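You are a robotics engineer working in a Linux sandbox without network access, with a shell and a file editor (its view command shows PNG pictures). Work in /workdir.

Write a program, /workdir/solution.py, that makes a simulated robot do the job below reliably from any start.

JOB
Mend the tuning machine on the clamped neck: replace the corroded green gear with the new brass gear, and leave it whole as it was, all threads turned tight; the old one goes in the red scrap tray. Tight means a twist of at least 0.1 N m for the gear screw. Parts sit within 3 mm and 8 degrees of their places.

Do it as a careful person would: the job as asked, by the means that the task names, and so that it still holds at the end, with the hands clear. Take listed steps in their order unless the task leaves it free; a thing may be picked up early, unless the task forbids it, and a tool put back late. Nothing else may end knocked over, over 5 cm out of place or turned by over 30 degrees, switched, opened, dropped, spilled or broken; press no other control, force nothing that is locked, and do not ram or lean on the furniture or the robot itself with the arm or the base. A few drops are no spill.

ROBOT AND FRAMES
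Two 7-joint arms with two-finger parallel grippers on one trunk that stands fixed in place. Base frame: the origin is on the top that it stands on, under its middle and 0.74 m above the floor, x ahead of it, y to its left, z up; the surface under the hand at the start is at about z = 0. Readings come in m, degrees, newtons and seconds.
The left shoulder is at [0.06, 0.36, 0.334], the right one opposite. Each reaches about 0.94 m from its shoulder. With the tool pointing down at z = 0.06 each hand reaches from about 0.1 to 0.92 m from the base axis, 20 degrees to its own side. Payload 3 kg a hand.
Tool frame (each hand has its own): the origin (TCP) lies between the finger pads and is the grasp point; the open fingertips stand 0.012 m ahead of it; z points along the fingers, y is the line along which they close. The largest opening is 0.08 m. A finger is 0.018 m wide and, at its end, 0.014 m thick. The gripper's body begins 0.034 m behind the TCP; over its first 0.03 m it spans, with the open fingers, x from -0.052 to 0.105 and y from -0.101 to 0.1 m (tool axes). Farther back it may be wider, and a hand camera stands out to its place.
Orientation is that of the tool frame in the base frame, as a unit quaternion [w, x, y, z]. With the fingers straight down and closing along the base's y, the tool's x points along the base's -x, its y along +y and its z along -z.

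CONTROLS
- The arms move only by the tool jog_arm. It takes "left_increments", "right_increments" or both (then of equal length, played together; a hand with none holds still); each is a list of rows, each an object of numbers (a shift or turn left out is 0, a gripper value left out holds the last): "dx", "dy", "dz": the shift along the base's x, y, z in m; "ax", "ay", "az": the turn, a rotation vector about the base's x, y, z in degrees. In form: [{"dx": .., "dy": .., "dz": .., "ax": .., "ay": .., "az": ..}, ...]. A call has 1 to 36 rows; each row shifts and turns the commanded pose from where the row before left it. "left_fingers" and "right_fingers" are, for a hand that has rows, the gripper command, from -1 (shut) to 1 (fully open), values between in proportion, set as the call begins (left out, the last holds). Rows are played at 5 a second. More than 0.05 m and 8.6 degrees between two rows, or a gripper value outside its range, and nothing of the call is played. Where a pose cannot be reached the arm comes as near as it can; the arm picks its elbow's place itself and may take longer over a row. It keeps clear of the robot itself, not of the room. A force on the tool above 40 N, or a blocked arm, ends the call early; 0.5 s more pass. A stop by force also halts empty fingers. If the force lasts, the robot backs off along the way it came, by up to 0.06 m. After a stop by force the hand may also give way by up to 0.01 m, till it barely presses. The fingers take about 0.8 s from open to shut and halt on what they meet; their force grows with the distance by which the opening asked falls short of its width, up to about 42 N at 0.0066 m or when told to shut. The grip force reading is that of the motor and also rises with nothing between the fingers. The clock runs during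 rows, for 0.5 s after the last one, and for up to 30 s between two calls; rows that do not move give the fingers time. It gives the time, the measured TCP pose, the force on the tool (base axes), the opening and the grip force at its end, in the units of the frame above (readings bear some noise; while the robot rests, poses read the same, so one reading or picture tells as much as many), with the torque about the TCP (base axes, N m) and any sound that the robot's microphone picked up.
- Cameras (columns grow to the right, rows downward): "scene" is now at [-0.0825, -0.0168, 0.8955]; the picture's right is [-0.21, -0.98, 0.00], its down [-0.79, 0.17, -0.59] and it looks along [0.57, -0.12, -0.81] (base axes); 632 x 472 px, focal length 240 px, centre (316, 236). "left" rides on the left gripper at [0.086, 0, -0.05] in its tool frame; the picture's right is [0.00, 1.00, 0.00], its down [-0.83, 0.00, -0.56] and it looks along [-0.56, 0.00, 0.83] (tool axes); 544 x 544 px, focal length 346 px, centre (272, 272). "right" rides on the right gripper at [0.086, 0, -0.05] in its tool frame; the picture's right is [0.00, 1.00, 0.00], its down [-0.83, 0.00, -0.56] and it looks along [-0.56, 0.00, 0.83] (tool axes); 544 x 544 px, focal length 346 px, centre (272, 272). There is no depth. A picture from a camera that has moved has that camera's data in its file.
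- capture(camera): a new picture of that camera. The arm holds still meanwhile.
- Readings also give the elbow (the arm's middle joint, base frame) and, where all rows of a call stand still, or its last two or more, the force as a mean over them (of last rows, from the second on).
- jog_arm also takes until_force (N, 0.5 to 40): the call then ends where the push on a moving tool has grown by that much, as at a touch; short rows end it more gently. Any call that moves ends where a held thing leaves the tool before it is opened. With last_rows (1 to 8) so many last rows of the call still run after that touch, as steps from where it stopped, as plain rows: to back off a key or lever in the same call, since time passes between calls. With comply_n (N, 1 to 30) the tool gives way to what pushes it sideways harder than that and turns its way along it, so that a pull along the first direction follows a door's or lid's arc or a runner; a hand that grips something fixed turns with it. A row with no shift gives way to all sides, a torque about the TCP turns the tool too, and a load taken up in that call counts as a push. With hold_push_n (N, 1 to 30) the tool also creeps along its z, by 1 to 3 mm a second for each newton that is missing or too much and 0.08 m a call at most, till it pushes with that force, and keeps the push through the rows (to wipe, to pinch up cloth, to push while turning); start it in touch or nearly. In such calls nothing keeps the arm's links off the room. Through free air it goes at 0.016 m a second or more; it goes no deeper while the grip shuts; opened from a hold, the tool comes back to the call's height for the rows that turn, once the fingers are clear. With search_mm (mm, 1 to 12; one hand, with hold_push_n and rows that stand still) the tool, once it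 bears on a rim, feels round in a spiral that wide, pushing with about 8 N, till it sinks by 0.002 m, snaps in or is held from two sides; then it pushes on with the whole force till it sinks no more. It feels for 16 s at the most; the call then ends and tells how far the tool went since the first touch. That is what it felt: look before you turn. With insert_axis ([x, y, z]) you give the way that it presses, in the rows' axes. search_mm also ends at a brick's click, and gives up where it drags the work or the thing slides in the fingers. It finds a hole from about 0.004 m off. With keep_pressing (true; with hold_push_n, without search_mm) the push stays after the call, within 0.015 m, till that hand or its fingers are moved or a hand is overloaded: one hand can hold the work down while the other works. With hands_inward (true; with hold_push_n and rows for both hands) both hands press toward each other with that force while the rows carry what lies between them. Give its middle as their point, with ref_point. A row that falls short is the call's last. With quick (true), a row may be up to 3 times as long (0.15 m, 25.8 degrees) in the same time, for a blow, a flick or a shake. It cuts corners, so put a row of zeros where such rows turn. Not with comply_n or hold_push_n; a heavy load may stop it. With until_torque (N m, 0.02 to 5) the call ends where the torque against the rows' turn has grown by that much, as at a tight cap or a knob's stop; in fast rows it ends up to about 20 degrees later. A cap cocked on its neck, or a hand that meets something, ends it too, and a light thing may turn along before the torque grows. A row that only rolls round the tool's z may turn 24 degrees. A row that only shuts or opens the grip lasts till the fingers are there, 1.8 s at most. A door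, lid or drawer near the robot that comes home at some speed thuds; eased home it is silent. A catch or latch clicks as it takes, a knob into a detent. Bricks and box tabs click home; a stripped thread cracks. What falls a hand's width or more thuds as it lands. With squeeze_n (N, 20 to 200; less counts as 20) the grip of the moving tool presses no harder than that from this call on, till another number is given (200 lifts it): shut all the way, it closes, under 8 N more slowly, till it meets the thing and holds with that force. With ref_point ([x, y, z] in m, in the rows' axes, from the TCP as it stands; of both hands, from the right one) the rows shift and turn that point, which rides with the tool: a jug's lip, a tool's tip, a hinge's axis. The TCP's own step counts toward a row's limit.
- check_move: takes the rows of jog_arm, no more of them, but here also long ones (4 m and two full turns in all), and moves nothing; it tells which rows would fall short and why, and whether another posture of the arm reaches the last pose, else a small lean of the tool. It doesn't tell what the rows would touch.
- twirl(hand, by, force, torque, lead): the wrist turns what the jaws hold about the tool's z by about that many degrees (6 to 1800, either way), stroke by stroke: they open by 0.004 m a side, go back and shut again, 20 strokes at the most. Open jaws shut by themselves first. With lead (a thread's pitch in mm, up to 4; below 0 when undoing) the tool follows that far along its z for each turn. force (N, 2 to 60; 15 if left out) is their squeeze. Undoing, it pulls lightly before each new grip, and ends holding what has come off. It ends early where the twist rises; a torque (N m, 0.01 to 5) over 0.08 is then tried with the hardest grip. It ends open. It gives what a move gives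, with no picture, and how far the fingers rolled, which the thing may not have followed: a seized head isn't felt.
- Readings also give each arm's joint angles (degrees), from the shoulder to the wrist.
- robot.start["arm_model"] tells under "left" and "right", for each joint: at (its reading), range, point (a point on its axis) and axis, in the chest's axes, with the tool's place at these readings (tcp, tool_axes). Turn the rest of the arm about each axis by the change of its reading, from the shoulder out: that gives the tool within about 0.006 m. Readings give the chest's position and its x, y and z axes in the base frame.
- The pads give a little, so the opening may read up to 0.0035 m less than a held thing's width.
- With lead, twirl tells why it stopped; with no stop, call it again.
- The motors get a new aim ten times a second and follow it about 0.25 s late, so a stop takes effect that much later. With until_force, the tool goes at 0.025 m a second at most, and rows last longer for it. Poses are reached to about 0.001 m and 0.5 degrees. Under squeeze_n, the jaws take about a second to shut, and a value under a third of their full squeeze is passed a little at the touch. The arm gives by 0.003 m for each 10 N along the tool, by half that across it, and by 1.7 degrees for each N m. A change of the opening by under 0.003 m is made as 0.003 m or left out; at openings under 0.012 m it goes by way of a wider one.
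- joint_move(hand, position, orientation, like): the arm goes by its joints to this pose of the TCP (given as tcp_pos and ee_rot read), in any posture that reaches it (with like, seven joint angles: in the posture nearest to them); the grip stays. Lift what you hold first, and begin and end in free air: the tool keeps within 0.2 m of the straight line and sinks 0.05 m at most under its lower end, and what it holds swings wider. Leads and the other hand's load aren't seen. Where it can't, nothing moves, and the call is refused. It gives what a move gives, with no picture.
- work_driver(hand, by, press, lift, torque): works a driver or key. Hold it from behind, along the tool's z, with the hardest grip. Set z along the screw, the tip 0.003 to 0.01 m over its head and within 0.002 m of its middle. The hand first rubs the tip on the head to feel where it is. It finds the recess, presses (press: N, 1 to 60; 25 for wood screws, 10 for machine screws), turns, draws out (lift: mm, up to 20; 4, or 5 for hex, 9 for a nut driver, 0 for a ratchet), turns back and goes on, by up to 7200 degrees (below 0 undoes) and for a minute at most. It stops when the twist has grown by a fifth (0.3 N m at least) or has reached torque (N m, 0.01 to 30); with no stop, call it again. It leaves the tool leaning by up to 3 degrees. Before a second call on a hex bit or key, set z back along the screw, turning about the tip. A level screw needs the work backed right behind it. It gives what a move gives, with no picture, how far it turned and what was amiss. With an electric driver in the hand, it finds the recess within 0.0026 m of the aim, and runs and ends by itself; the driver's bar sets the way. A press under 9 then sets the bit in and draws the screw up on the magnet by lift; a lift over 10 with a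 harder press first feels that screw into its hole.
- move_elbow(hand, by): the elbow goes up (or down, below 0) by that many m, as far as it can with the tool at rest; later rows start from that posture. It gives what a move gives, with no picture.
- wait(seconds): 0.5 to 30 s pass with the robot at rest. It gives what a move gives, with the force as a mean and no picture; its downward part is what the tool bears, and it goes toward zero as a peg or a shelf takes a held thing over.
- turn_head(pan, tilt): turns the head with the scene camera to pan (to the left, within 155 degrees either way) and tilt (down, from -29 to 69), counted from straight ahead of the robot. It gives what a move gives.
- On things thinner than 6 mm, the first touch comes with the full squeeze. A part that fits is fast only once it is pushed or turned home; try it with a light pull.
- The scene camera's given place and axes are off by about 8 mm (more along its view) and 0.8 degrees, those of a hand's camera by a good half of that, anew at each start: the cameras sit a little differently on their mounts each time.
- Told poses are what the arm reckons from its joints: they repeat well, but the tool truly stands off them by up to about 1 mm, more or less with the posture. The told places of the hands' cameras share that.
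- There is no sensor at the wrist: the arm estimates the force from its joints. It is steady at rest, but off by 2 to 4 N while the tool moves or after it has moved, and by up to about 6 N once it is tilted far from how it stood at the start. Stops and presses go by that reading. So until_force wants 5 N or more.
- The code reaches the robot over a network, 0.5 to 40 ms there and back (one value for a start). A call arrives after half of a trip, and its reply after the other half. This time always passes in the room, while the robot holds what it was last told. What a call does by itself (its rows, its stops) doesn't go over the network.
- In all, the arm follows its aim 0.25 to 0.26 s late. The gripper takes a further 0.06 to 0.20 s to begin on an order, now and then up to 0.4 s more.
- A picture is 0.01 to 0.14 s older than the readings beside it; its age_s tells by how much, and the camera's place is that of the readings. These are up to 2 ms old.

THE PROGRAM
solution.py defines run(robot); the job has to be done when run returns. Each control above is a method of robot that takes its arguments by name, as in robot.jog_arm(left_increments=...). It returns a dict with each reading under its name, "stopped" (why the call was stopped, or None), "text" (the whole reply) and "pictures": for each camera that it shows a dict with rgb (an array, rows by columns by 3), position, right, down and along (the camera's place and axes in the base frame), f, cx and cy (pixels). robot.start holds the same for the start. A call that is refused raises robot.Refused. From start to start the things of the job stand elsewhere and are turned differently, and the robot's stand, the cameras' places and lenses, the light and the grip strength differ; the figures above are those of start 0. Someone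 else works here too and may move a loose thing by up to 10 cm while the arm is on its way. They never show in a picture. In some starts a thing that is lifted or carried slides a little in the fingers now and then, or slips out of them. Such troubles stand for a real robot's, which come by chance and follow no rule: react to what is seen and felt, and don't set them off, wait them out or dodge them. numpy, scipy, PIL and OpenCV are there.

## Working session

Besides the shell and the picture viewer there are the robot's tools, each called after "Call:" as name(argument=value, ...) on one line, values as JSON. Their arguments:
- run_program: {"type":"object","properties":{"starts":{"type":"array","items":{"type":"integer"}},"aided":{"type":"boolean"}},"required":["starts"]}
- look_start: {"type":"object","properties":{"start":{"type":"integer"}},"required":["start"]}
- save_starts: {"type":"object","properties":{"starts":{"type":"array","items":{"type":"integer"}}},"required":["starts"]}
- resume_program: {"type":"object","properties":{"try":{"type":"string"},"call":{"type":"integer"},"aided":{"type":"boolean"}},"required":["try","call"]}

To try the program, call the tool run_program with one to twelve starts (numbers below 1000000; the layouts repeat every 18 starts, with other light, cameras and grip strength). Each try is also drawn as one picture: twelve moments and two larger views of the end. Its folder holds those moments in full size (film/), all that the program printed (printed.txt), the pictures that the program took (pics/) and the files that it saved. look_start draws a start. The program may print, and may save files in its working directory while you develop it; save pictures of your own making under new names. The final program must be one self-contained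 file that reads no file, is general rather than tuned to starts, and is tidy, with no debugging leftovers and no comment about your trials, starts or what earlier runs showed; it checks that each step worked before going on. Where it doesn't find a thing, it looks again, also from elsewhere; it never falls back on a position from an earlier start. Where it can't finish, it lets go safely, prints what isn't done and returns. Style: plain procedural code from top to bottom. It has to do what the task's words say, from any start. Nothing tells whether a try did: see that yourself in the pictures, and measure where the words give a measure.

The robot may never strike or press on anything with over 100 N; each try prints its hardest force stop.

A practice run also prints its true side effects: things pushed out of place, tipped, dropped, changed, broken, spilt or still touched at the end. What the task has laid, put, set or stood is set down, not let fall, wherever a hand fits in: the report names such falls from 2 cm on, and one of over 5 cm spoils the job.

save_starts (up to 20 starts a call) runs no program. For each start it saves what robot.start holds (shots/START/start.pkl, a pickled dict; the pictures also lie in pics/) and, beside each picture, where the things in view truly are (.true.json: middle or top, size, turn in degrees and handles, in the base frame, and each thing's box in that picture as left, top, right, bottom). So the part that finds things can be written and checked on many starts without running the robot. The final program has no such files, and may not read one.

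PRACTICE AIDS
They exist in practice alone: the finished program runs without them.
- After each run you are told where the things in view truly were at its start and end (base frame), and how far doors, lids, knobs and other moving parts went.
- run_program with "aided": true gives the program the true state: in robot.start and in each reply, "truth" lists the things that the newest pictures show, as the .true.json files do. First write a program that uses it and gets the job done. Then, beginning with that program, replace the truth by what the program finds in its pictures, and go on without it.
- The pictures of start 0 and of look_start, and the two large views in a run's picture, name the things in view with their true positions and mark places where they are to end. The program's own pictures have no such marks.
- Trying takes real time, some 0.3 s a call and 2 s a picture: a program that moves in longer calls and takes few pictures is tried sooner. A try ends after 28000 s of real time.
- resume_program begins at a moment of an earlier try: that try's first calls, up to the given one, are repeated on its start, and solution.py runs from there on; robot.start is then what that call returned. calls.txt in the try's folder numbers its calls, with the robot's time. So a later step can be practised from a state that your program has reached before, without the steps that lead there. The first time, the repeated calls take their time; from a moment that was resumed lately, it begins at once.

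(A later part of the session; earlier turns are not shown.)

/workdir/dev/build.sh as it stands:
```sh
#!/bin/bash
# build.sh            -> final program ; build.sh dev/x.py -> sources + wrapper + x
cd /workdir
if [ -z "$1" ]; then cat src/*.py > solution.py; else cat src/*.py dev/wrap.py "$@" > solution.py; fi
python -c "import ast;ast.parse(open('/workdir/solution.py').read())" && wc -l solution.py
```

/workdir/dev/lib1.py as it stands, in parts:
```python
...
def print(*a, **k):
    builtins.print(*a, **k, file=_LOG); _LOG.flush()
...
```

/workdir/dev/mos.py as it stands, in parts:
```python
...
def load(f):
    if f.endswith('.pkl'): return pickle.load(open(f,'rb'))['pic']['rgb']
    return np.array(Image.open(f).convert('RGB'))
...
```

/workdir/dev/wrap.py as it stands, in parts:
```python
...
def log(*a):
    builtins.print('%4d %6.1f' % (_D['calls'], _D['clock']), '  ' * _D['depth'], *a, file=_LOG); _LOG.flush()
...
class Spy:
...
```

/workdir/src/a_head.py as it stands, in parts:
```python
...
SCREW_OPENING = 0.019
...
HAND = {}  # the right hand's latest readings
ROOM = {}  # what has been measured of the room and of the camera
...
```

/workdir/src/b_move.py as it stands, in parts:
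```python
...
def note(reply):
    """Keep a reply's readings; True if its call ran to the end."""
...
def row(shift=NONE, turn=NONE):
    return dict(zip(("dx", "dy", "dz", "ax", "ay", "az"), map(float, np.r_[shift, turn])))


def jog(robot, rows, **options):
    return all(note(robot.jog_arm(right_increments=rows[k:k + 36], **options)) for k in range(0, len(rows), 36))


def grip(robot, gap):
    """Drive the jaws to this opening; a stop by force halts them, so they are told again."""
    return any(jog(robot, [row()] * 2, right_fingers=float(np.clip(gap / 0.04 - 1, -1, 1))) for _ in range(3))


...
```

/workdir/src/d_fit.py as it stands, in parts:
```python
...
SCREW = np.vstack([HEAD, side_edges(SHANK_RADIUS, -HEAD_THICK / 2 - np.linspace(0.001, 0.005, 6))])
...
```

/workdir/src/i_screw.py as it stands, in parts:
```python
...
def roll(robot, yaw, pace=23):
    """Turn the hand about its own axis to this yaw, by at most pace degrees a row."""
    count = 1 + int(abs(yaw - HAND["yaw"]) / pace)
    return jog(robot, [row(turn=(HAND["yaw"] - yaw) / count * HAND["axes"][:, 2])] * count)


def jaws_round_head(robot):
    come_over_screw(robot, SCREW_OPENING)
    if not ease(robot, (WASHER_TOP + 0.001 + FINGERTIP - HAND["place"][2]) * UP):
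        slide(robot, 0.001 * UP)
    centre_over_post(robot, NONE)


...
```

Call:
run_program(starts=[30,31,32,33,34,35,36,37,38,39,40,41], aided=false)

```text
start 30: the program ran to its end; ended at 664 s after 481 calls; force stops 0; side effects: none; picture: runs/025_start30/film.png
truly, at the start (base frame, m): new brass gear middle [0.504, -0.039, 0.004], turned -168.0 degrees; thick gear washer middle [0.629, -0.105, 0.072], turned 180.0 degrees; gear screw middle [0.629, -0.105, 0.071], turned -180.0 degrees; corroded green gear middle [0.629, -0.105, 0.066], turned 180.0 degrees; tray top [0.362, -0.08, 0.004], turned 180.0 degrees; leaflet middle [0.408, -0.37, 0.133], turned -168.0 degrees; green cross screwdriver middle [0.294, -0.196, 0.082], turned -180.0 degrees; red scrap tray middle [0.362, -0.08, 0.011], turned 180.0 degrees
truly, at the end (base frame, m): new brass gear middle [0.629, -0.105, 0.066], turned 175.0 degrees; thick gear washer middle [0.628, -0.105, 0.072], turned 160.0 degrees; gear screw middle [0.629, -0.105, 0.071], turned 107.0 degrees; corroded green gear middle [0.364, -0.081, 0.008], turned 180.0 degrees; tray top [0.362, -0.08, 0.004], turned -180.0 degrees; green cross screwdriver middle [0.294, -0.196, 0.082], turned -180.0 degrees; leaflet middle [0.408, -0.37, 0.133], turned -168.0 degrees; red scrap tray middle [0.362, -0.08, 0.011], turned -180.0 degrees
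The new gear is on, its screw is tight and the old gear lies in the tray.

start 31: the program ran to its end; ended at 707 s after 505 calls; force stops 0; side effects: none; picture: runs/025_start31/film.png
truly, at the start (base frame, m): new brass gear middle [0.525, -0.061, 0.004], turned -15.0 degrees; thick gear washer middle [0.629, -0.105, 0.072], turned 180.0 degrees; gear screw middle [0.629, -0.105, 0.071], turned 180.0 degrees; corroded green gear middle [0.629, -0.105, 0.066], turned 180.0 degrees; tray top [0.49, -0.176, 0.004], turned -92.0 degrees; leaflet middle [0.404, -0.384, 0.133], turned -178.0 degrees; green cross screwdriver middle [0.294, -0.196, 0.082], turned 180.0 degrees; red scrap tray middle [0.49, -0.176, 0.011], turned -92.0 degrees
truly, at the end (base frame, m): new brass gear middle [0.629, -0.105, 0.066], turned 85.0 degrees; thick gear washer middle [0.629, -0.105, 0.072], turned 45.0 degrees; gear screw middle [0.629, -0.105, 0.071], turned -3.0 degrees; corroded green gear middle [0.491, -0.176, 0.008], turned 119.0 degrees; tray top [0.49, -0.176, 0.004], turned -92.0 degrees; red scrap tray middle [0.49, -0.176, 0.011], turned -92.0 degrees; green cross screwdriver middle [0.294, -0.196, 0.082], turned 180.0 degrees; leaflet middle [0.404, -0.384, 0.133], turned -178.0 degrees
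The new gear is on, its screw is tight and the old gear lies in the tray.

start 32: the program ran to its end; ended at 647 s after 464 calls; force stops 0; side effects: none; picture: runs/025_start32/film.png
truly, at the start (base frame, m): new brass gear middle [0.473, -0.031, 0.004], turned -173.0 degrees; thick gear washer middle [0.629, -0.105, 0.072], turned 180.0 degrees; gear screw middle [0.629, -0.105, 0.071], turned -180.0 degrees; corroded green gear middle [0.629, -0.105, 0.066], turned 180.0 degrees; tray top [0.362, -0.08, 0.004], turned 180.0 degrees; leaflet middle [0.399, -0.354, 0.133], turned 179.0 degrees; green cross screwdriver middle [0.294, -0.196, 0.082], turned -180.0 degrees; red scrap tray middle [0.362, -0.08, 0.011], turned 180.0 degrees
truly, at the end (base frame, m): new brass gear middle [0.629, -0.105, 0.066], turned -95.0 degrees; thick gear washer middle [0.63, -0.105, 0.072], turned 138.0 degrees; gear screw middle [0.629, -0.105, 0.071], turned 84.0 degrees; corroded green gear middle [0.362, -0.08, 0.008], turned -180.0 degrees; tray top [0.362, -0.08, 0.004], turned -180.0 degrees; green cross screwdriver middle [0.294, -0.196, 0.082], turned -180.0 degrees; leaflet middle [0.399, -0.354, 0.133], turned 179.0 degrees; red scrap tray middle [0.362, -0.08, 0.011], turned -180.0 degrees
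The new gear is on, its screw is tight and the old gear lies in the tray.

start 33: the program ran to its end; ended at 701 s after 508 calls; force stops 0; side effects: none; picture: runs/025_start33/film.png
truly, at the start (base frame, m): new brass gear middle [0.509, -0.03, 0.004], turned -175.0 degrees; thick gear washer middle [0.629, -0.105, 0.072], turned 180.0 degrees; gear screw middle [0.629, -0.105, 0.071], turned -180.0 degrees; corroded green gear middle [0.629, -0.105, 0.066], turned 180.0 degrees; tray top [0.362, -0.08, 0.004], turned 180.0 degrees; leaflet middle [0.406, -0.404, 0.133], turned 172.0 degrees; green cross screwdriver middle [0.294, -0.196, 0.082], turned -180.0 degrees
truly, at the end (base frame, m): new brass gear middle [0.629, -0.105, 0.066], turned -95.0 degrees; thick gear washer middle [0.629, -0.104, 0.072], turned -177.0 degrees; gear screw middle [0.629, -0.105, 0.071], turned 87.0 degrees; corroded green gear middle [0.364, -0.082, 0.008], turned -150.0 degrees; tray top [0.362, -0.08, 0.004], turned -180.0 degrees; green cross screwdriver middle [0.294, -0.196, 0.082], turned -180.0 degrees; red scrap tray middle [0.362, -0.08, 0.011], turned -180.0 degrees
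The new gear is on, its screw is tight and the old gear lies in the tray.

start 34: the program ran to its end; ended at 670 s after 491 calls; force stops 0; side effects: none; picture: runs/025_start34/film.png
truly, at the start (base frame, m): new brass gear middle [0.485, -0.031, 0.004], turned 24.0 degrees; thick gear washer middle [0.629, -0.105, 0.072], turned 180.0 degrees; gear screw middle [0.629, -0.105, 0.071], turned 180.0 degrees; corroded green gear middle [0.629, -0.105, 0.066], turned 180.0 degrees; tray top [0.362, -0.08, 0.004], turned 180.0 degrees; leaflet middle [0.405, -0.367, 0.133], turned 173.0 degrees; green cross screwdriver middle [0.294, -0.196, 0.082], turned 180.0 degrees; red scrap tray middle [0.362, -0.08, 0.011], turned 180.0 degrees
truly, at the end (base frame, m): new brass gear middle [0.629, -0.105, 0.066], turned -4.0 degrees; thick gear washer middle [0.63, -0.106, 0.072], turned 157.0 degrees; gear screw middle [0.629, -0.105, 0.071], turned 62.0 degrees; corroded green gear middle [0.362, -0.081, 0.008], turned -166.0 degrees; tray top [0.362, -0.08, 0.004], turned 180.0 degrees; green cross screwdriver middle [0.294, -0.196, 0.082], turned 180.0 degrees; leaflet middle [0.405, -0.367, 0.133], turned 173.0 degrees; red scrap tray middle [0.362, -0.08, 0.011], turned 180.0 degrees
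The new gear is on, its screw is tight and the old gear lies in the tray.

start 35: the program ran to its end; ended at 659 s after 461 calls; force stops 0; side effects: none; picture: runs/025_start35/film.png
truly, at the start (base frame, m): new brass gear middle [0.422, -0.13, 0.004], turned 55.0 degrees; thick gear washer middle [0.629, -0.105, 0.072], turned 180.0 degrees; gear screw middle [0.629, -0.105, 0.071], turned -180.0 degrees; corroded green gear middle [0.629, -0.105, 0.066], turned 180.0 degrees; tray top [0.523, -0.031, 0.004], turned -70.0 degrees; leaflet middle [0.405, -0.405, 0.133], turned 173.0 degrees; green cross screwdriver middle [0.294, -0.196, 0.082], turned -180.0 degrees; red scrap tray middle [0.523, -0.031, 0.011], turned -70.0 degrees
truly, at the end (base frame, m): new brass gear middle [0.629, -0.105, 0.066], turned 86.0 degrees; thick gear washer middle [0.629, -0.104, 0.072], turned -159.0 degrees; gear screw middle [0.629, -0.105, 0.071], turned 97.0 degrees; corroded green gear middle [0.504, -0.026, 0.008], turned 90.0 degrees; tray top [0.523, -0.031, 0.004], turned -70.0 degrees; red scrap tray middle [0.523, -0.031, 0.011], turned -70.0 degrees; green cross screwdriver middle [0.294, -0.196, 0.082], turned -180.0 degrees
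The new gear is on, its screw is tight and the old gear lies in the tray.

start 36: the program ran to its end; ended at 706 s after 493 calls; force stops 0; side effects: none; picture: runs/025_start36/film.png
truly, at the start (base frame, m): new brass gear middle [0.551, -0.192, 0.004], turned -3.0 degrees; thick gear washer middle [0.629, -0.205, 0.072], turned 180.0 degrees; gear screw middle [0.629, -0.205, 0.071], turned -180.0 degrees; corroded green gear middle [0.629, -0.205, 0.066], turned 180.0 degrees; tray top [0.401, -0.208, 0.004], turned -172.0 degrees; green cross screwdriver middle [0.294, -0.296, 0.082], turned -180.0 degrees; leaflet middle [0.409, -0.5, 0.133], turned -173.0 degrees; red scrap tray middle [0.401, -0.208, 0.011], turned -172.0 degrees
truly, at the end (base frame, m): new brass gear middle [0.629, -0.205, 0.066], turned 85.0 degrees; thick gear washer middle [0.63, -0.205, 0.072], turned -163.0 degrees; gear screw middle [0.629, -0.205, 0.071], turned 47.0 degrees; corroded green gear middle [0.401, -0.209, 0.008], turned 165.0 degrees; tray top [0.401, -0.208, 0.004], turned -172.0 degrees; red scrap tray middle [0.401, -0.208, 0.011], turned -172.0 degrees; green cross screwdriver middle [0.294, -0.296, 0.082], turned -180.0 degrees
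The new gear is on, its screw is tight and the old gear lies in the tray.

start 37: the program ran to its end; ended at 641 s after 464 calls; force stops 0; side effects: none; picture: runs/025_start37/film.png
truly, at the start (base frame, m): new brass gear middle [0.37, -0.052, 0.004], turned 5.0 degrees; thick gear washer middle [0.629, -0.105, 0.072], turned 180.0 degrees; gear screw middle [0.629, -0.105, 0.071], turned 180.0 degrees; corroded green gear middle [0.629, -0.105, 0.066], turned 180.0 degrees; tray top [0.453, -0.189, 0.004], turned -41.0 degrees; leaflet middle [0.396, -0.396, 0.133], turned 177.0 degrees; green cross screwdriver middle [0.294, -0.196, 0.082], turned 180.0 degrees; red scrap tray middle [0.453, -0.189, 0.011], turned -41.0 degrees
truly, at the end (base frame, m): new brass gear middle [0.629, -0.105, 0.066], turned -4.0 degrees; thick gear washer middle [0.63, -0.104, 0.072], turned -168.0 degrees; gear screw middle [0.629, -0.105, 0.071], turned 90.0 degrees; corroded green gear middle [0.453, -0.187, 0.008], turned 104.0 degrees; tray top [0.453, -0.189, 0.004], turned -41.0 degrees; red scrap tray middle [0.453, -0.189, 0.011], turned -41.0 degrees; green cross screwdriver middle [0.294, -0.196, 0.082], turned 180.0 degrees
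The new gear is on, its screw is tight and the old gear lies in the tray.

start 38: the program ran to its end; ended at 688 s after 484 calls; force stops 0; side effects: none; picture: runs/025_start38/film.png
truly, at the start (base frame, m): new brass gear middle [0.412, -0.12, 0.004], turned -79.0 degrees; thick gear washer middle [0.629, -0.105, 0.072], turned 180.0 degrees; gear screw middle [0.629, -0.105, 0.071], turned -180.0 degrees; corroded green gear middle [0.629, -0.105, 0.066], turned 180.0 degrees; tray top [0.549, -0.138, 0.004], turned 63.0 degrees; leaflet middle [0.396, -0.371, 0.133], turned -178.0 degrees; green cross screwdriver middle [0.294, -0.196, 0.082], turned -180.0 degrees; red scrap tray middle [0.549, -0.138, 0.011], turned 63.0 degrees
truly, at the end (base frame, m): new brass gear middle [0.629, -0.105, 0.066], turned 175.0 degrees; thick gear washer middle [0.629, -0.104, 0.072], turned -127.0 degrees; gear screw middle [0.629, -0.105, 0.071], turned 111.0 degrees; corroded green gear middle [0.544, -0.143, 0.008], turned 106.0 degrees; tray top [0.549, -0.138, 0.004], turned 63.0 degrees; red scrap tray middle [0.549, -0.138, 0.011], turned 63.0 degrees; green cross screwdriver middle [0.294, -0.196, 0.082], turned -180.0 degrees; leaflet middle [0.396, -0.371, 0.133], turned -178.0 degrees
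The new gear is on, its screw is tight and the old gear lies in the tray.

start 39: the program ran to its end; ended at 680 s after 496 calls; force stops 0; side effects: none; picture: runs/025_start39/film.png
truly, at the start (base frame, m): new brass gear middle [0.527, -0.196, 0.004], turned 164.0 degrees; thick gear washer middle [0.629, -0.105, 0.072], turned 180.0 degrees; gear screw middle [0.629, -0.105, 0.071], turned -180.0 degrees; corroded green gear middle [0.629, -0.105, 0.066], turned 180.0 degrees; tray top [0.396, -0.074, 0.004], turned 155.0 degrees; leaflet middle [0.416, -0.4, 0.133], turned 179.0 degrees; green cross screwdriver middle [0.294, -0.196, 0.082], turned -180.0 degrees; red scrap tray middle [0.396, -0.074, 0.011], turned 155.0 degrees
truly, at the end (base frame, m): new brass gear middle [0.629, -0.105, 0.066], turned -95.0 degrees; thick gear washer middle [0.629, -0.105, 0.072], turned -160.0 degrees; gear screw middle [0.629, -0.105, 0.071], turned 110.0 degrees; corroded green gear middle [0.397, -0.074, 0.008], turned -179.0 degrees; tray top [0.396, -0.074, 0.004], turned 155.0 degrees; red scrap tray middle [0.396, -0.074, 0.011], turned 155.0 degrees; green cross screwdriver middle [0.294, -0.196, 0.082], turned -180.0 degrees; leaflet middle [0.416, -0.4, 0.133], turned 179.0 degrees
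The new gear is on, its screw is tight and the old gear lies in the tray.

start 40: the program ran to its end; ended at 654 s after 462 calls; force stops 0; side effects: none; picture: runs/025_start40/film.png
truly, at the start (base frame, m): new brass gear middle [0.404, -0.166, 0.004], turned -76.0 degrees; thick gear washer middle [0.629, -0.105, 0.072], turned 180.0 degrees; gear screw middle [0.629, -0.105, 0.071], turned -180.0 degrees; corroded green gear middle [0.629, -0.105, 0.066], turned 180.0 degrees; tray top [0.518, -0.063, 0.004], turned -99.0 degrees; leaflet middle [0.396, -0.421, 0.133], turned 177.0 degrees; green cross screwdriver middle [0.294, -0.196, 0.082], turned -180.0 degrees; red scrap tray middle [0.518, -0.063, 0.011], turned -99.0 degrees
truly, at the end (base frame, m): new brass gear middle [0.629, -0.105, 0.066], turned 176.0 degrees; thick gear washer middle [0.629, -0.104, 0.072], turned 158.0 degrees; gear screw middle [0.629, -0.105, 0.071], turned 70.0 degrees; corroded green gear middle [0.501, -0.063, 0.008], turned 68.0 degrees; tray top [0.518, -0.063, 0.004], turned -99.0 degrees; red scrap tray middle [0.518, -0.063, 0.011], turned -99.0 degrees; green cross screwdriver middle [0.294, -0.196, 0.082], turned -180.0 degrees
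The new gear is on, its screw is tight and the old gear lies in the tray.

start 41: the program ran to its end; ended at 671 s after 487 calls; force stops 0; side effects: none; picture: runs/025_start41/film.png
truly, at the start (base frame, m): new brass gear middle [0.46, -0.129, 0.004], turned -46.0 degrees; thick gear washer middle [0.629, -0.105, 0.072], turned 180.0 degrees; gear screw middle [0.629, -0.105, 0.071], turned -180.0 degrees; corroded green gear middle [0.629, -0.105, 0.066], turned 180.0 degrees; tray top [0.498, -0.03, 0.004], turned -4.0 degrees; leaflet middle [0.394, -0.39, 0.133], turned 175.0 degrees; green cross screwdriver middle [0.294, -0.196, 0.082], turned -180.0 degrees; red scrap tray middle [0.498, -0.03, 0.011], turned -4.0 degrees
truly, at the end (base frame, m): new brass gear middle [0.629, -0.105, 0.066], turned -4.0 degrees; thick gear washer middle [0.629, -0.104, 0.072], turned 159.0 degrees; gear screw middle [0.629, -0.105, 0.071], turned 39.0 degrees; corroded green gear middle [0.5, -0.028, 0.008], turned 45.0 degrees; tray top [0.5, -0.028, 0.004], turned -4.0 degrees; red scrap tray middle [0.5, -0.028, 0.011], turned -4.0 degrees; green cross screwdriver middle [0.294, -0.196, 0.082], turned -180.0 degrees
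The new gear is on, its screw is tight and the old gear lies in the tray.
```

View /workdir/runs/025_start35/film.png

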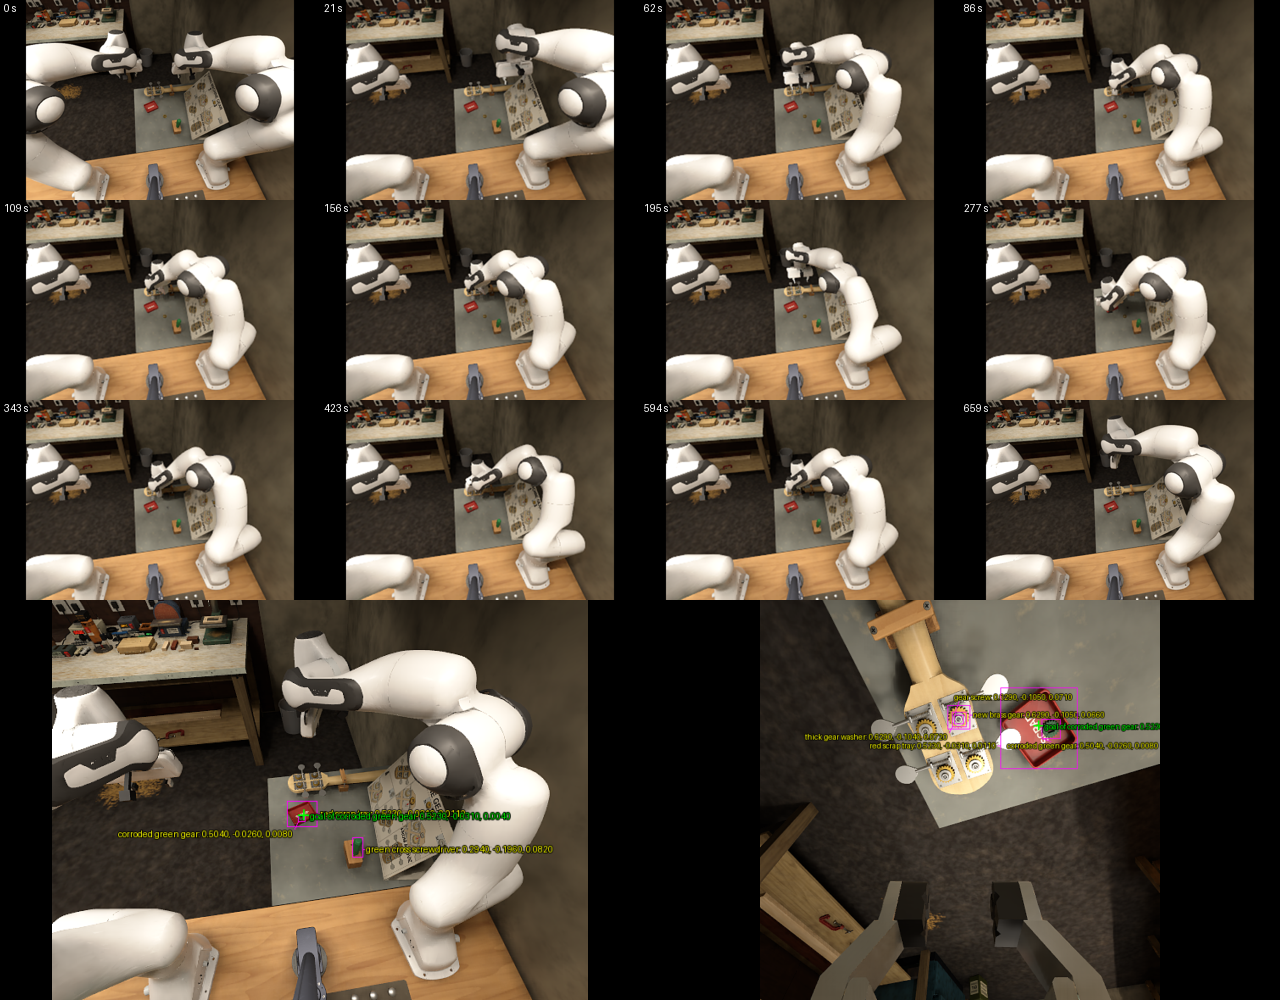

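```bash
cd /workdir && ls runs | head -100 | tr '\n' ' ' && ls runs/025_start35 runs/025_start35/film && ls runs/025_start35/pics | head -8 && ls pics && cp solution.py dev/fallback_025.py
```

```text
002_start1 003_start1 004_start1 005_start1 006_start1 007_start1 008_start1 009_start10 009_start14 009_start17 009_start19 009_start2 009_start20 009_start22 009_start23 009_start25 009_start4 009_start5 009_start7 010_start1 011_start1 012_start1 013_start1 014_start17 014_start19 014_start2 015_start1 015_start10 015_start14 015_start17 015_start19 015_start2 015_start20 015_start3 015_start4 015_start5 015_start7 015_start8 016_start10 016_start17 016_start20 017_start0 017_start10 017_start11 017_start12 017_start13 017_start15 017_start16 017_start2 017_start3 017_start6 017_start8 017_start9 018_start0 018_start1 018_start13 018_start14 018_start17 018_start5 018_start6 018_start9 019_start0 019_start1 020_start0 020_start1 020_start2 020_start3 020_start4 020_start5 021_start0 021_start1 021_start10 021_start11 021_start12 021_start13 021_start14 021_start15 021_start6 021_start7 021_start8 021_start9 022_start10 022_start16 022_start17 022_start18 022_start20 022_start24 022_start25 022_start26 022_start28 022_start29 022_start6 022_start7 023_start26 024_start26 025_start30 025_start31 025_start32 025_start33 025_start34 runs/025_start35:
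calls.txt
film
film.png
pics
printed.txt
solution.py

runs/025_start35/film:
00_0s.png
01_21s.png
02_62s.png
03_86s.png
04_109s.png
05_156s.png
06_195s.png
07_277s.png
08_343s.png
09_423s.png
10_594s.png
11_659s.png
000_left.json
000_left.png
000_right.json
000_right.png
000_scene.json
000_scene.png
008_right.json
008_right.png
```

```bash
cd /workdir && ls runs/00[2-5]_start1/pics | head -50; python - <<'E'
import cv2,glob,numpy as np
fs=sorted(glob.glob('runs/025_start35/pics/*_right.png'))[:8]
print(fs)
im=[cv2.imread(f) for f in fs]
cv2.imwrite('/tmp/m.png',np.vstack([np.hstack(im[:3]),np.hstack(im[3:6])]))
E
```

```text
runs/002_start1/pics:
000_left.json
000_left.png
000_right.json
000_right.png
000_scene.json
000_scene.png
003_right.json
003_right.png
006_right.json
006_right.png
008_right.json
008_right.png
010_right.json
010_right.png
014_right.json
014_right.png
016_right.json
016_right.png
020_right.json
020_right.png
022_right.json
022_right.png
026_right.json
026_right.png
030_right.json
030_right.png
032_right.json
032_right.png

runs/003_start1/pics:
000_left.json
000_left.png
000_right.json
000_right.png
000_scene.json
000_scene.png
028_right.json
028_right.png
031_right.json
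031_right.png
034_right.json
034_right.png
036_right.json
036_right.png
041_left.json
041_left.png

runs/004_start1/pics:
041_right.json
['runs/025_start35/pics/000_right.png', 'runs/025_start35/pics/008_right.png', 'runs/025_start35/pics/012_right.png', 'runs/025_start35/pics/015_right.png', 'runs/025_start35/pics/019_right.png', 'runs/025_start35/pics/022_right.png', 'runs/025_start35/pics/025_right.png', 'runs/025_start35/pics/029_right.png']
```

View /tmp/m.png

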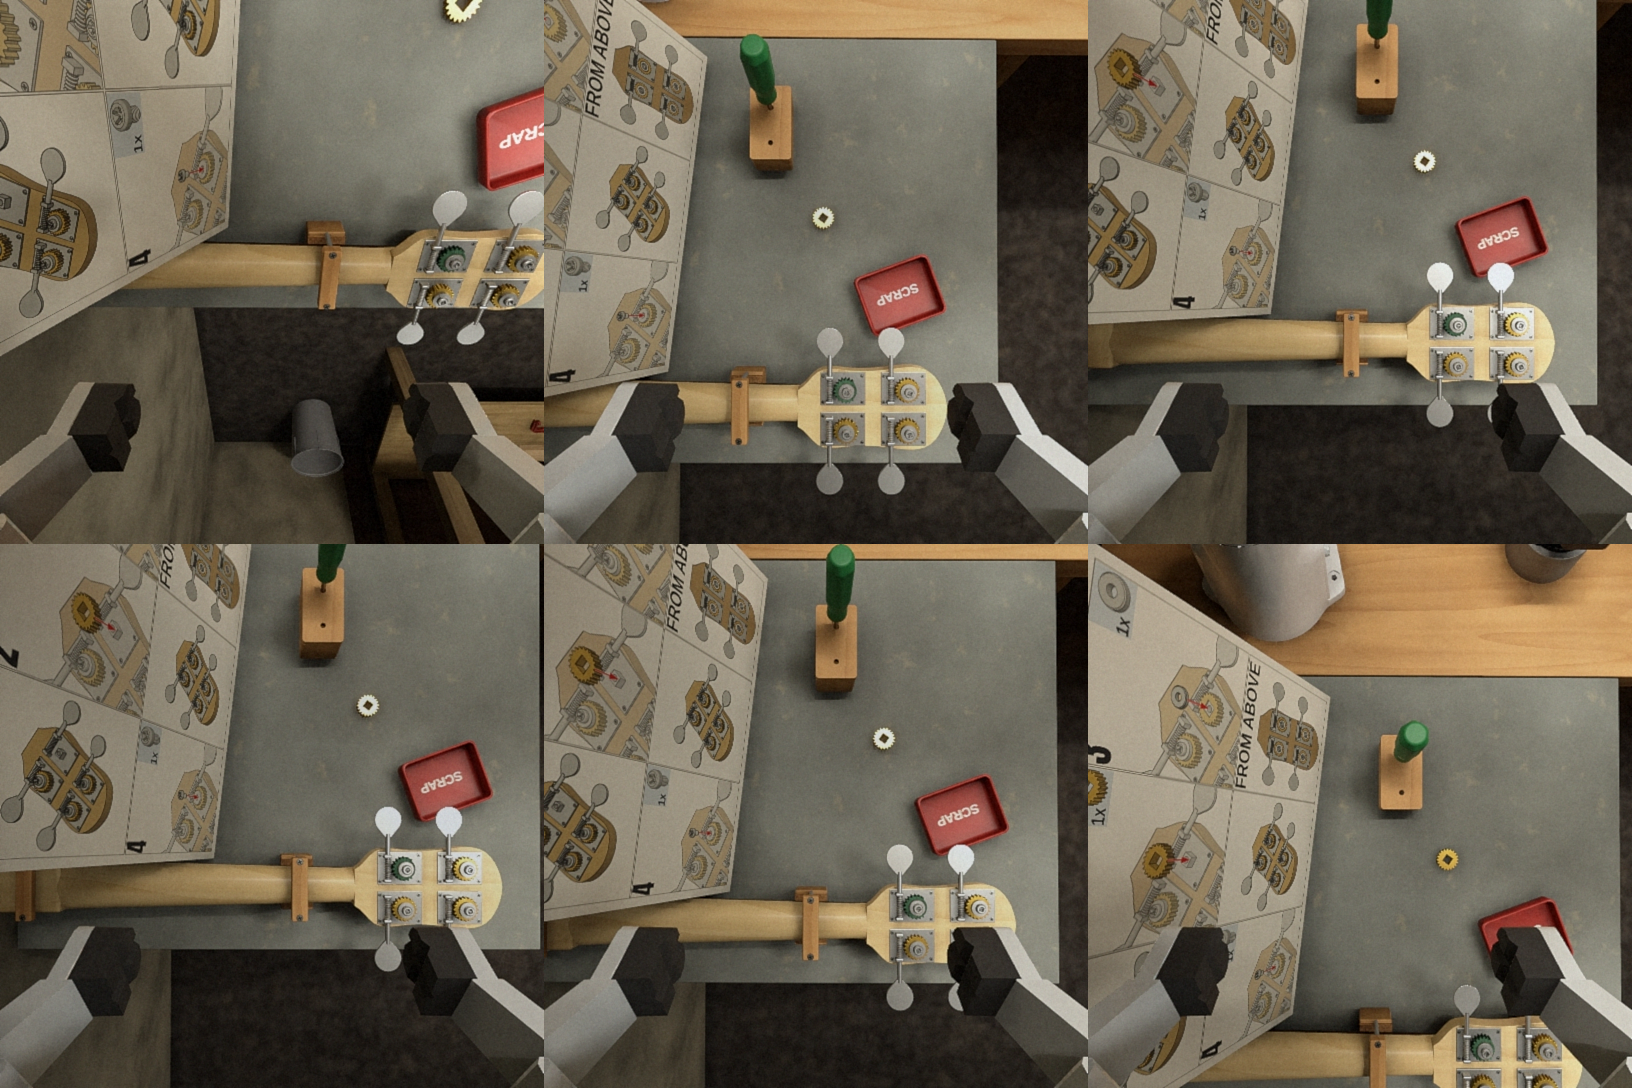

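```bash
cd /workdir && cat dev/f1.py | head -50; dev/L 022_start6 | tail -22; tail -75 runs/022_start6/calls.txt | cut -c1-150 | head -40; ls runs/022_start6 | tail -5
```

```text
def look_pose(target, distance, yaw, tilt):
    axes = hand_axes(yaw, tilt)
    return target - axes @ (CAMERA_PLACE + distance * turned("y", -CAMERA_LEAN)[:, 2]), yaw, tilt
def run(robot):
    robot = Spy(robot)
    ROOM.update(mount=np.zeros(7), white=np.ones(3, np.float32), offset=NONE)
    note(robot.start); park_left_hand(robot)
    move(robot, (at_height(HAND['place'], SAFE_HEIGHT), HAND['yaw'], HAND['tilt']))
    move(robot, look_pose(np.array([0.5, -0.14, 0]), 0.44, 0, CAMERA_LEAN), 0.04); v = take_view(robot)
    m = np.median(v['rgb'][60:360, 150:400].reshape(-1, 3), 0); ROOM['white'] = (m.mean() / m).astype(np.float32); v['rgb'] *= ROOM['white']
    G = max((on_level(v, p, GEAR_TOP) for p in green_rings(v)), key=lambda p: p[0]); ROOM['origin'] = at_height(G, 0); ROOM['heading'] = 0
    for c in ((-0.06, -0.10), (-0.26, -0.10)):
        for d in ((0, 0), (0, -0.04), (-0.04, 0)):
            move(robot, look_pose(ROOM['origin'] + np.r_[np.add(c, d), 0], 0.46, 0, CAMERA_LEAN), 0.04); take_view(robot)
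    vs = []
    top = ROOM['origin'] + GEAR_TOP * UP
    move(robot, look_pose(top, 0.37, 0, CAMERA_LEAN), 0.04)
    for yaw, tilt, h in ((0, CAMERA_LEAN, 0.15), (-30, 0, 0.115), (20, 0, 0.16), (60, 0, 0.115), (90, CAMERA_LEAN, 0.15), (110, 0, 0.115), (150, 0, 0.16), (185, 0, 0.115)):
        log(move(robot, look_pose(top, h, yaw, tilt) if tilt else (at_height(top, h), yaw, 0))); vs.append(take_view(robot))
    log(calibrate(vs), ROOM['mount'], ROOM['offset'], ROOM['heading']); save_room()
    move(robot, (at_height(top, 0.115), 90, 0)); grip(robot, 0)
    for k in range(3):
        move(robot, (at_height(top, 0.096), 90, 0)); slide(robot, -0.012 * UP, 0.0005, until_force=5); log(mm(HAND['place'])); v = take_view(robot); log(mm(HAND['place']), mm(tool_place(v)), mm(post_seen(v)), _D['last'].keys() if k == 0 else '')
    slide(robot, 0.04 * UP); grip(robot, 0.08)
    B = np.array(_D['truth']['new brass gear']['centre'])
    move(robot, look_pose(ROOM['origin'] + [-0.14, 0, 0], 0.3, 0, CAMERA_LEAN)); take_view(robot)
    for d in (-0.025, 0.025):
        move(robot, look_pose(B + [0, d, 0], 0.21, 0, CAMERA_LEAN)); take_view(robot)
    log(in_reach(robot, (top + [0, 0, 0.1], 0, 0)), _D['last']['text'][:200]); log(in_reach(robot, (top + [0.5, 0, 0.1], 0, 0)), list(_D['last'].keys()))
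 325  420.1  = screw_in_washer [v62, v63, v64] [(-150.9 -42.9 2.0), h0.0 l0.0] -> [[(-151.2 -42.0 12.3), h0.0 l2.5], 0.5896]
 325  420.1  TRUE thick gear washer (-150.3 -42.9 2.0) 160.0 0
 325  420.1  TRUE gear screw (-150.3 -41.9 7.0) 99.0 0
 326  420.1  = plan_grasp  washer [(-150.9 -42.9 2.0), h0.0 l0.0] -> [[(-150.9 -42.9 12.7), 59.94, 0], (-150.9 -42.9 47.7), 0.027]
 334  435.4  < pick_up  -> True
 343  447.9  STOP row 25 TOUCH  (0.6 1.0 83.1) [-0.1, -2.2, 2.3] 0.0165
 355  460.4  < locate  -> [[(0.8 -0.7 72.0), h0.0 l0.0], [v68, v69, v70]]
 355  460.4  = screw_in_washer [v68, v69, v70] [(0.8 -0.7 72.0), h0.0 l0.0] -> [[(-0.2 0.3 79.4), h-0.2 l6.7], 0.5619]
 355  460.4  TRUE thick gear washer (1.7 0.1 72.0) -168.0 0
 355  460.4  TRUE gear screw (0.7 0.1 75.0) 123.0 0
 355  460.4  < put_back_screw  -> None
 355  460.4  > tighten_screw 
 355  460.4  > turn_screw  7 True
 421  546.5  < turn_screw  -> True
 421  546.5  TRUE gear screw (0.7 0.1 71.0) 98.0 0
 434  558.9  STOP row 20 TOUCH  (-0.2 1.1 90.0) [-0.5, -2.0, 0.5] 0.0
 436  560.6  = feel_head  -> 0.078
 436  560.6  > turn_screw  4 True
 478  642.5  < turn_screw  -> True
 478  642.5  TRUE gear screw (0.7 0.1 71.0) 86.0 0
 478  642.5  < tighten_screw  -> None
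 480  646.1  END
406 524.4 s jog_arm
407 525.1 s jog_arm
408 528.1 s jog_arm
409 529.2 s jog_arm
410 529.9 s jog_arm
411 532.6 s jog_arm
412 533.7 s jog_arm
413 534.4 s jog_arm
414 537.1 s jog_arm
415 538.4 s jog_arm
416 539.1 s jog_arm
417 541.9 s jog_arm
418 543.4 s jog_arm
419 544.1 s jog_arm
420 545.8 s jog_arm
421 546.5 s jog_arm
422 547.6 s jog_arm
423 548.3 s jog_arm
424 549.0 s jog_arm
425 550.1 s wait
426 550.1 s capture
427 550.8 s jog_arm
428 551.9 s wait
429 551.9 s capture
430 552.6 s jog_arm
431 553.6 s wait
432 553.7 s capture
433 554.4 s jog_arm
434 558.9 s jog_arm
435 559.9 s wait
436 560.6 s jog_arm
437 561.9 s jog_arm
438 562.6 s jog_arm
439 563.4 s jog_arm
440 564.1 s jog_arm
441 565.1 s wait
442 565.1 s capture
443 565.9 s jog_arm
444 566.9 s wait
445 566.9 s capture
v078.pkl
v079.pkl
v080.pkl
v081.pkl
v082.pkl
```

```bash
cd /workdir && cat > dev/tq.py <<'E'
def run(robot):
    robot = Spy(robot)
    ROOM.update(pickle.load(open('/workdir/runs/022_start6/room.pkl', 'rb'))); HAND['part'] = None
    note(robot.start)
    def tq(tag):
        r = _D['last']; log(tag, 'yaw %.1f' % HAND['yaw'], 'tq', r['right_wrist_torque'], 'F', r['right_force'], r['right_grasp_force'], r['right_finger_gap'])
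    def screw():
        robot.capture(camera='right'); log('   SCREW', _D['truth']['gear screw']['yaw'], _D['truth']['new brass gear']['yaw'])
    jaws_round_head(robot); screw()
    for lim in (0.05, 0.1):
        roll(robot, 195); tq('air before')
        jog(robot, [row(turn=5 * HAND['axes'][:, 2])] * 36, until_torque=lim); tq('air %g' % lim)
    for lim in (0.1, 0.1, 0.12, 0.12, 0.14, 0.16, 0.2, None, None, None, None, 0.1, 0.12, 0.14, 0.16, 0.2):
        roll(robot, 195); tq('open'); grip(robot, 0); tq('shut')
        if lim: jog(robot, [row(turn=3 * HAND['axes'][:, 2])] * 36, until_torque=lim)
        else: roll(robot, -55, 5)
        tq('lim %s' % lim); note(robot.wait(seconds=0.5)); tq('wait')
        grip(robot, SCREW_OPENING); tq('opened'); screw()
E
dev/build.sh dev/tq.py
```

```text
1305 solution.py
```

Call:
resume_program(try="022_start6", call=436, aided=true)

```text
start 6: the program ran to its end; ended at 742 s after 114 calls; force stops 0; side effects: none; picture: runs/026_start6/film.png
truly, at the start (base frame, m): new brass gear middle [0.505, -0.35, 0.004], turned -76.0 degrees; thick gear washer middle [0.579, -0.255, 0.072], turned 180.0 degrees; gear screw middle [0.579, -0.255, 0.071], turned -180.0 degrees; corroded green gear middle [0.579, -0.255, 0.066], turned 180.0 degrees; tray top [0.502, -0.21, 0.004], turned -56.0 degrees; leaflet middle [0.349, -0.589, 0.133], turned 174.0 degrees; green cross screwdriver middle [0.244, -0.346, 0.082], turned -180.0 degrees; red scrap tray middle [0.502, -0.21, 0.011], turned -56.0 degrees
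truly, at the end (base frame, m): new brass gear middle [0.579, -0.255, 0.066], turned 85.0 degrees; thick gear washer middle [0.579, -0.254, 0.072], turned 162.0 degrees; gear screw middle [0.579, -0.255, 0.071], turned 80.0 degrees; corroded green gear middle [0.486, -0.205, 0.008], turned 90.0 degrees; tray top [0.502, -0.211, 0.004], turned -56.0 degrees; red scrap tray middle [0.502, -0.211, 0.011], turned -56.0 degrees; green cross screwdriver middle [0.244, -0.346, 0.082], turned -180.0 degrees; leaflet middle [0.349, -0.589, 0.133], turned 174.0 degrees
```

```bash
cd /workdir && cut -c1-190 runs/026_start6/log.txt | grep -v -E " open | opened "
```

```text
  10  568.7     SCREW 98.0 87.0
  11  570.5  air before yaw 195.5 tq [0.05, -0.12, -0.05] F [-0.6, -0.6, -1.5] 0.1 0.019
  12  571.4  STOP stopped in row 2 (right hand): the torque grew by the amount asked; the commanded pose is now the measured one (0.2 0.4 86.7) [-0.5, -1.5, -0.3] 0.019
  12  571.4  air 0.05 yaw 192.9 tq [0.18, -0.07, 0.02] F [-0.5, -1.5, -0.3] 0.0 0.019
  13  572.1  air before yaw 195.3 tq [0.08, -0.12, -0.03] F [-0.1, -0.8, -0.4] 0.1 0.019
  14  574.0  STOP stopped in row 7 (right hand): the torque grew by the amount asked; the commanded pose is now the measured one (1.0 -1.0 86.6) [-0.8, -0.9, 0.5] 0.019
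  14  574.0  air 0.1 yaw 167.8 tq [0.2, -0.15, -0.06] F [-0.8, -0.9, 0.5] 0.2 0.019
  16  576.0  GRIP 20.7
  16  576.0  shut yaw 194.9 tq [0.29, -0.14, 0.06] F [-0.1, -1.1, 1.5] 20.7 0.0097
  17  582.2  STOP stopped in row 25 (right hand): the torque grew by the amount asked; the commanded pose is now the measured one (0.5 -0.8 86.3) [0.0, 0.2, 1.0] 0.0097
  17  582.2  lim 0.1 yaw 125.0 tq [0.11, -0.09, -0.07] F [0.0, 0.2, 1.0] 21.2 0.0097
  18  583.2  wait yaw 125.0 tq [0.13, -0.1, -0.06] F [0.0, -0.2, 1.1] 20.8 0.0097
  20  584.4     SCREW 96.0 87.0
  22  586.8  shut yaw 194.9 tq [0.34, -0.03, 0.1] F [-1.8, 1.0, -0.2] 20.9 0.0097
  23  596.1  lim 0.1 yaw 87.2 tq [0.22, -0.17, 0.12] F [-3.9, -0.6, 2.1] 20.6 0.0097
  24  597.1  wait yaw 87.2 tq [0.26, -0.15, 0.08] F [-4.1, -0.6, 2.2] 21.0 0.0097
  26  598.4     SCREW 93.0 86.0
  28  601.3  shut yaw 194.8 tq [0.27, -0.08, -0.1] F [-1.2, 0.9, 0.3] 21.1 0.0097
  29  602.2  STOP stopped in row 2 (right hand): the torque grew by the amount asked; the commanded pose is now the measured one (-0.0 -0.1 86.4) [0.0, 0.0, 0.1] 0.0097
  29  602.2  lim 0.12 yaw 193.3 tq [0.22, -0.06, -0.04] F [0.0, 0.0, 0.1] 21.1 0.0097
  30  603.2  wait yaw 193.4 tq [0.17, -0.06, -0.06] F [0.9, -0.6, -0.2] 20.9 0.0097
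  32  604.3     SCREW 93.0 86.0
  34  606.2  shut yaw 194.8 tq [0.24, -0.06, -0.07] F [0.1, -1.8, 1.6] 21.3 0.0097
  35  607.2  STOP stopped in row 3 (right hand): the torque grew by the amount asked; the commanded pose is now the measured one (0.1 -0.1 86.4) [0.2, -0.9, 1.0] 0.0097
  35  607.2  lim 0.12 yaw 190.6 tq [0.22, 0.1, -0.15] F [0.2, -0.9, 1.0] 21.0 0.0097
  36  608.2  wait yaw 190.7 tq [0.11, 0.06, -0.16] F [0.2, -1.0, 0.9] 20.9 0.0097
  38  609.3     SCREW 93.0 86.0
  40  611.4  shut yaw 194.9 tq [0.24, -0.08, -0.02] F [-0.6, -1.4, 0.0] 21.5 0.0097
  41  615.1  STOP stopped in row 8 (right hand): the torque grew by the amount asked; the commanded pose is now the measured one (0.2 -0.1 86.5) [-0.7, -2.5, 0.3] 0.0097
  41  615.1  lim 0.14 yaw 172.3 tq [0.35, -0.11, 0.1] F [-0.7, -2.5, 0.3] 21.3 0.0097
  42  616.1  wait yaw 172.4 tq [0.29, -0.05, 0.1] F [-0.3, -1.7, -0.3] 20.7 0.0097
  44  617.2     SCREW 93.0 86.0
  46  619.2  shut yaw 195.2 tq [0.21, -0.2, 0.19] F [-1.3, -2.3, 0.7] 21.5 0.0097
  47  627.0  lim 0.16 yaw 87.0 tq [0.08, -0.21, -0.01] F [0.4, -1.7, 1.1] 20.8 0.0097
  48  628.0  wait yaw 87.1 tq [0.11, -0.12, -0.01] F [0.8, -2.0, 0.9] 20.8 0.0097
  50  629.1     SCREW 90.0 86.0
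  52  631.7  shut yaw 194.9 tq [0.07, -0.32, 0.04] F [-0.4, -1.6, 1.0] 20.6 0.0092
  53  640.2  lim 0.2 yaw 86.9 tq [0.12, -0.24, 0.09] F [-1.0, -1.7, 4.0] 20.8 0.0095
  54  641.2  wait yaw 86.8 tq [0.11, -0.16, 0.08] F [-0.9, -1.8, 4.1] 21.2 0.0095
  56  642.4     SCREW 88.0 85.0
  58  645.0  shut yaw 195.1 tq [0.19, -0.29, 0.09] F [0.6, -0.6, 2.2] 20.9 0.0095
  60  656.2  lim None yaw -55.0 tq [0.23, -0.07, -0.07] F [0.7, -4.3, 0.6] 20.7 0.0092
  61  657.2  wait yaw -55.0 tq [0.26, -0.14, -0.08] F [0.7, -4.9, 0.6] 21.2 0.0092
  63  658.8     SCREW 86.0 85.0
  65  662.6  shut yaw 195.3 tq [0.27, -0.24, -0.03] F [-1.5, -1.2, 0.9] 21.3 0.0097
  67  673.8  lim None yaw -55.0 tq [0.15, -0.02, 0.06] F [-2.0, -3.9, -0.4] 20.6 0.01
  68  674.8  wait yaw -55.0 tq [0.15, 0.0, 0.04] F [-1.1, -1.5, -0.5] 20.1 0.0097
  70  675.9     SCREW 84.0 85.0
  72  680.0  shut yaw 194.9 tq [0.08, -0.27, -0.05] F [-0.7, -1.7, 1.3] 20.7 0.0092
  74  691.0  lim None yaw -55.3 tq [0.25, -0.04, -0.09] F [-2.3, -5.0, 1.2] 21.4 0.0095
  75  692.0  wait yaw -55.3 tq [0.24, -0.03, -0.11] F [-2.2, -5.2, 1.3] 20.7 0.0095
  77  693.1     SCREW 82.0 85.0
  79  697.0  shut yaw 195.1 tq [0.04, -0.04, 0.0] F [1.0, -2.0, 1.3] 20.3 0.009
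  81  708.2  lim None yaw -54.7 tq [0.08, -0.18, 0.1] F [-2.5, -4.7, 1.6] 21.1 0.0095
  82  709.2  wait yaw -54.7 tq [0.08, -0.23, 0.07] F [-2.6, -4.7, 1.5] 21.0 0.0095
  84  710.3     SCREW 81.0 85.0
  86  714.4  shut yaw 194.9 tq [0.48, -0.13, 0.08] F [-0.7, -0.9, 2.1] 21.5 0.0092
  87  717.6  STOP stopped in row 12 (right hand): the torque grew by the amount asked; the commanded pose is now the measured one (0.7 -0.3 87.3) [-1.1, -1.2, 0.1] 0.0095
  87  717.6  lim 0.1 yaw 163.9 tq [0.25, -0.06, 0.03] F [-1.1, -1.2, 0.1] 21.1 0.0095
  88  718.6  wait yaw 163.9 tq [0.28, -0.06, 0.02] F [-1.5, -1.1, -0.6] 21.2 0.0095
  90  719.7     SCREW 81.0 85.0
  92  721.9  shut yaw 194.9 tq [0.37, -0.14, 0.16] F [-1.1, 0.7, 1.3] 20.8 0.0092
  93  722.7  STOP stopped in row 2 (right hand): the torque grew by the amount asked; the commanded pose is now the measured one (0.3 0.0 87.3) [0.4, -0.6, 1.8] 0.009
  93  722.7  lim 0.12 yaw 193.8 tq [0.26, -0.12, -0.03] F [0.4, -0.6, 1.8] 21.5 0.009
  94  723.8  wait yaw 193.8 tq [0.32, -0.12, -0.01] F [0.0, -1.1, 1.8] 21.4 0.009
  96  724.9     SCREW 81.0 85.0
  98  726.9  shut yaw 194.8 tq [0.21, 0.0, 0.06] F [0.3, 0.0, 1.7] 20.5 0.009
  99  730.2  STOP stopped in row 9 (right hand): the torque grew by the amount asked; the commanded pose is now the measured one (0.6 -0.1 87.3) [-1.5, -2.8, 0.6] 0.0097
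  99  730.2  lim 0.14 yaw 174.8 tq [0.5, -0.13, -0.06] F [-1.5, -2.8, 0.6] 20.9 0.0097
 100  731.2  wait yaw 174.8 tq [0.4, -0.15, -0.06] F [-1.7, -2.3, 0.3] 20.5 0.0097
 102  732.4     SCREW 80.0 85.0
 104  734.2  shut yaw 195.1 tq [0.16, -0.02, -0.04] F [-0.3, 0.9, 1.3] 20.8 0.0092
 105  735.1  STOP stopped in row 2 (right hand): the torque grew by the amount asked; the commanded pose is now the measured one (0.4 0.0 87.3) [-1.2, -1.2, 0.1] 0.009
 105  735.1  lim 0.16 yaw 193.4 tq [0.21, -0.13, 0.02] F [-1.2, -1.2, 0.1] 21.3 0.009
 106  736.1  wait yaw 193.4 tq [0.24, -0.09, 0.04] F [-1.2, -1.4, -0.1] 21.2 0.009
 108  737.2     SCREW 80.0 85.0
 110  739.2  shut yaw 194.8 tq [0.3, -0.23, -0.06] F [-1.0, -1.8, -0.4] 20.9 0.009
 111  740.2  STOP stopped in row 3 (right hand): the torque grew by the amount asked; the commanded pose is now the measured one (0.5 0.1 87.3) [-1.0, -1.5, 0.4] 0.0092
 111  740.2  lim 0.2 yaw 192.0 tq [0.12, -0.08, 0.15] F [-1.0, -1.5, 0.4] 20.8 0.0092
 112  741.2  wait yaw 192.0 tq [0.09, -0.1, 0.19] F [-1.3, -1.1, 0.5] 21.3 0.0092
 114  742.4     SCREW 80.0 85.0
```

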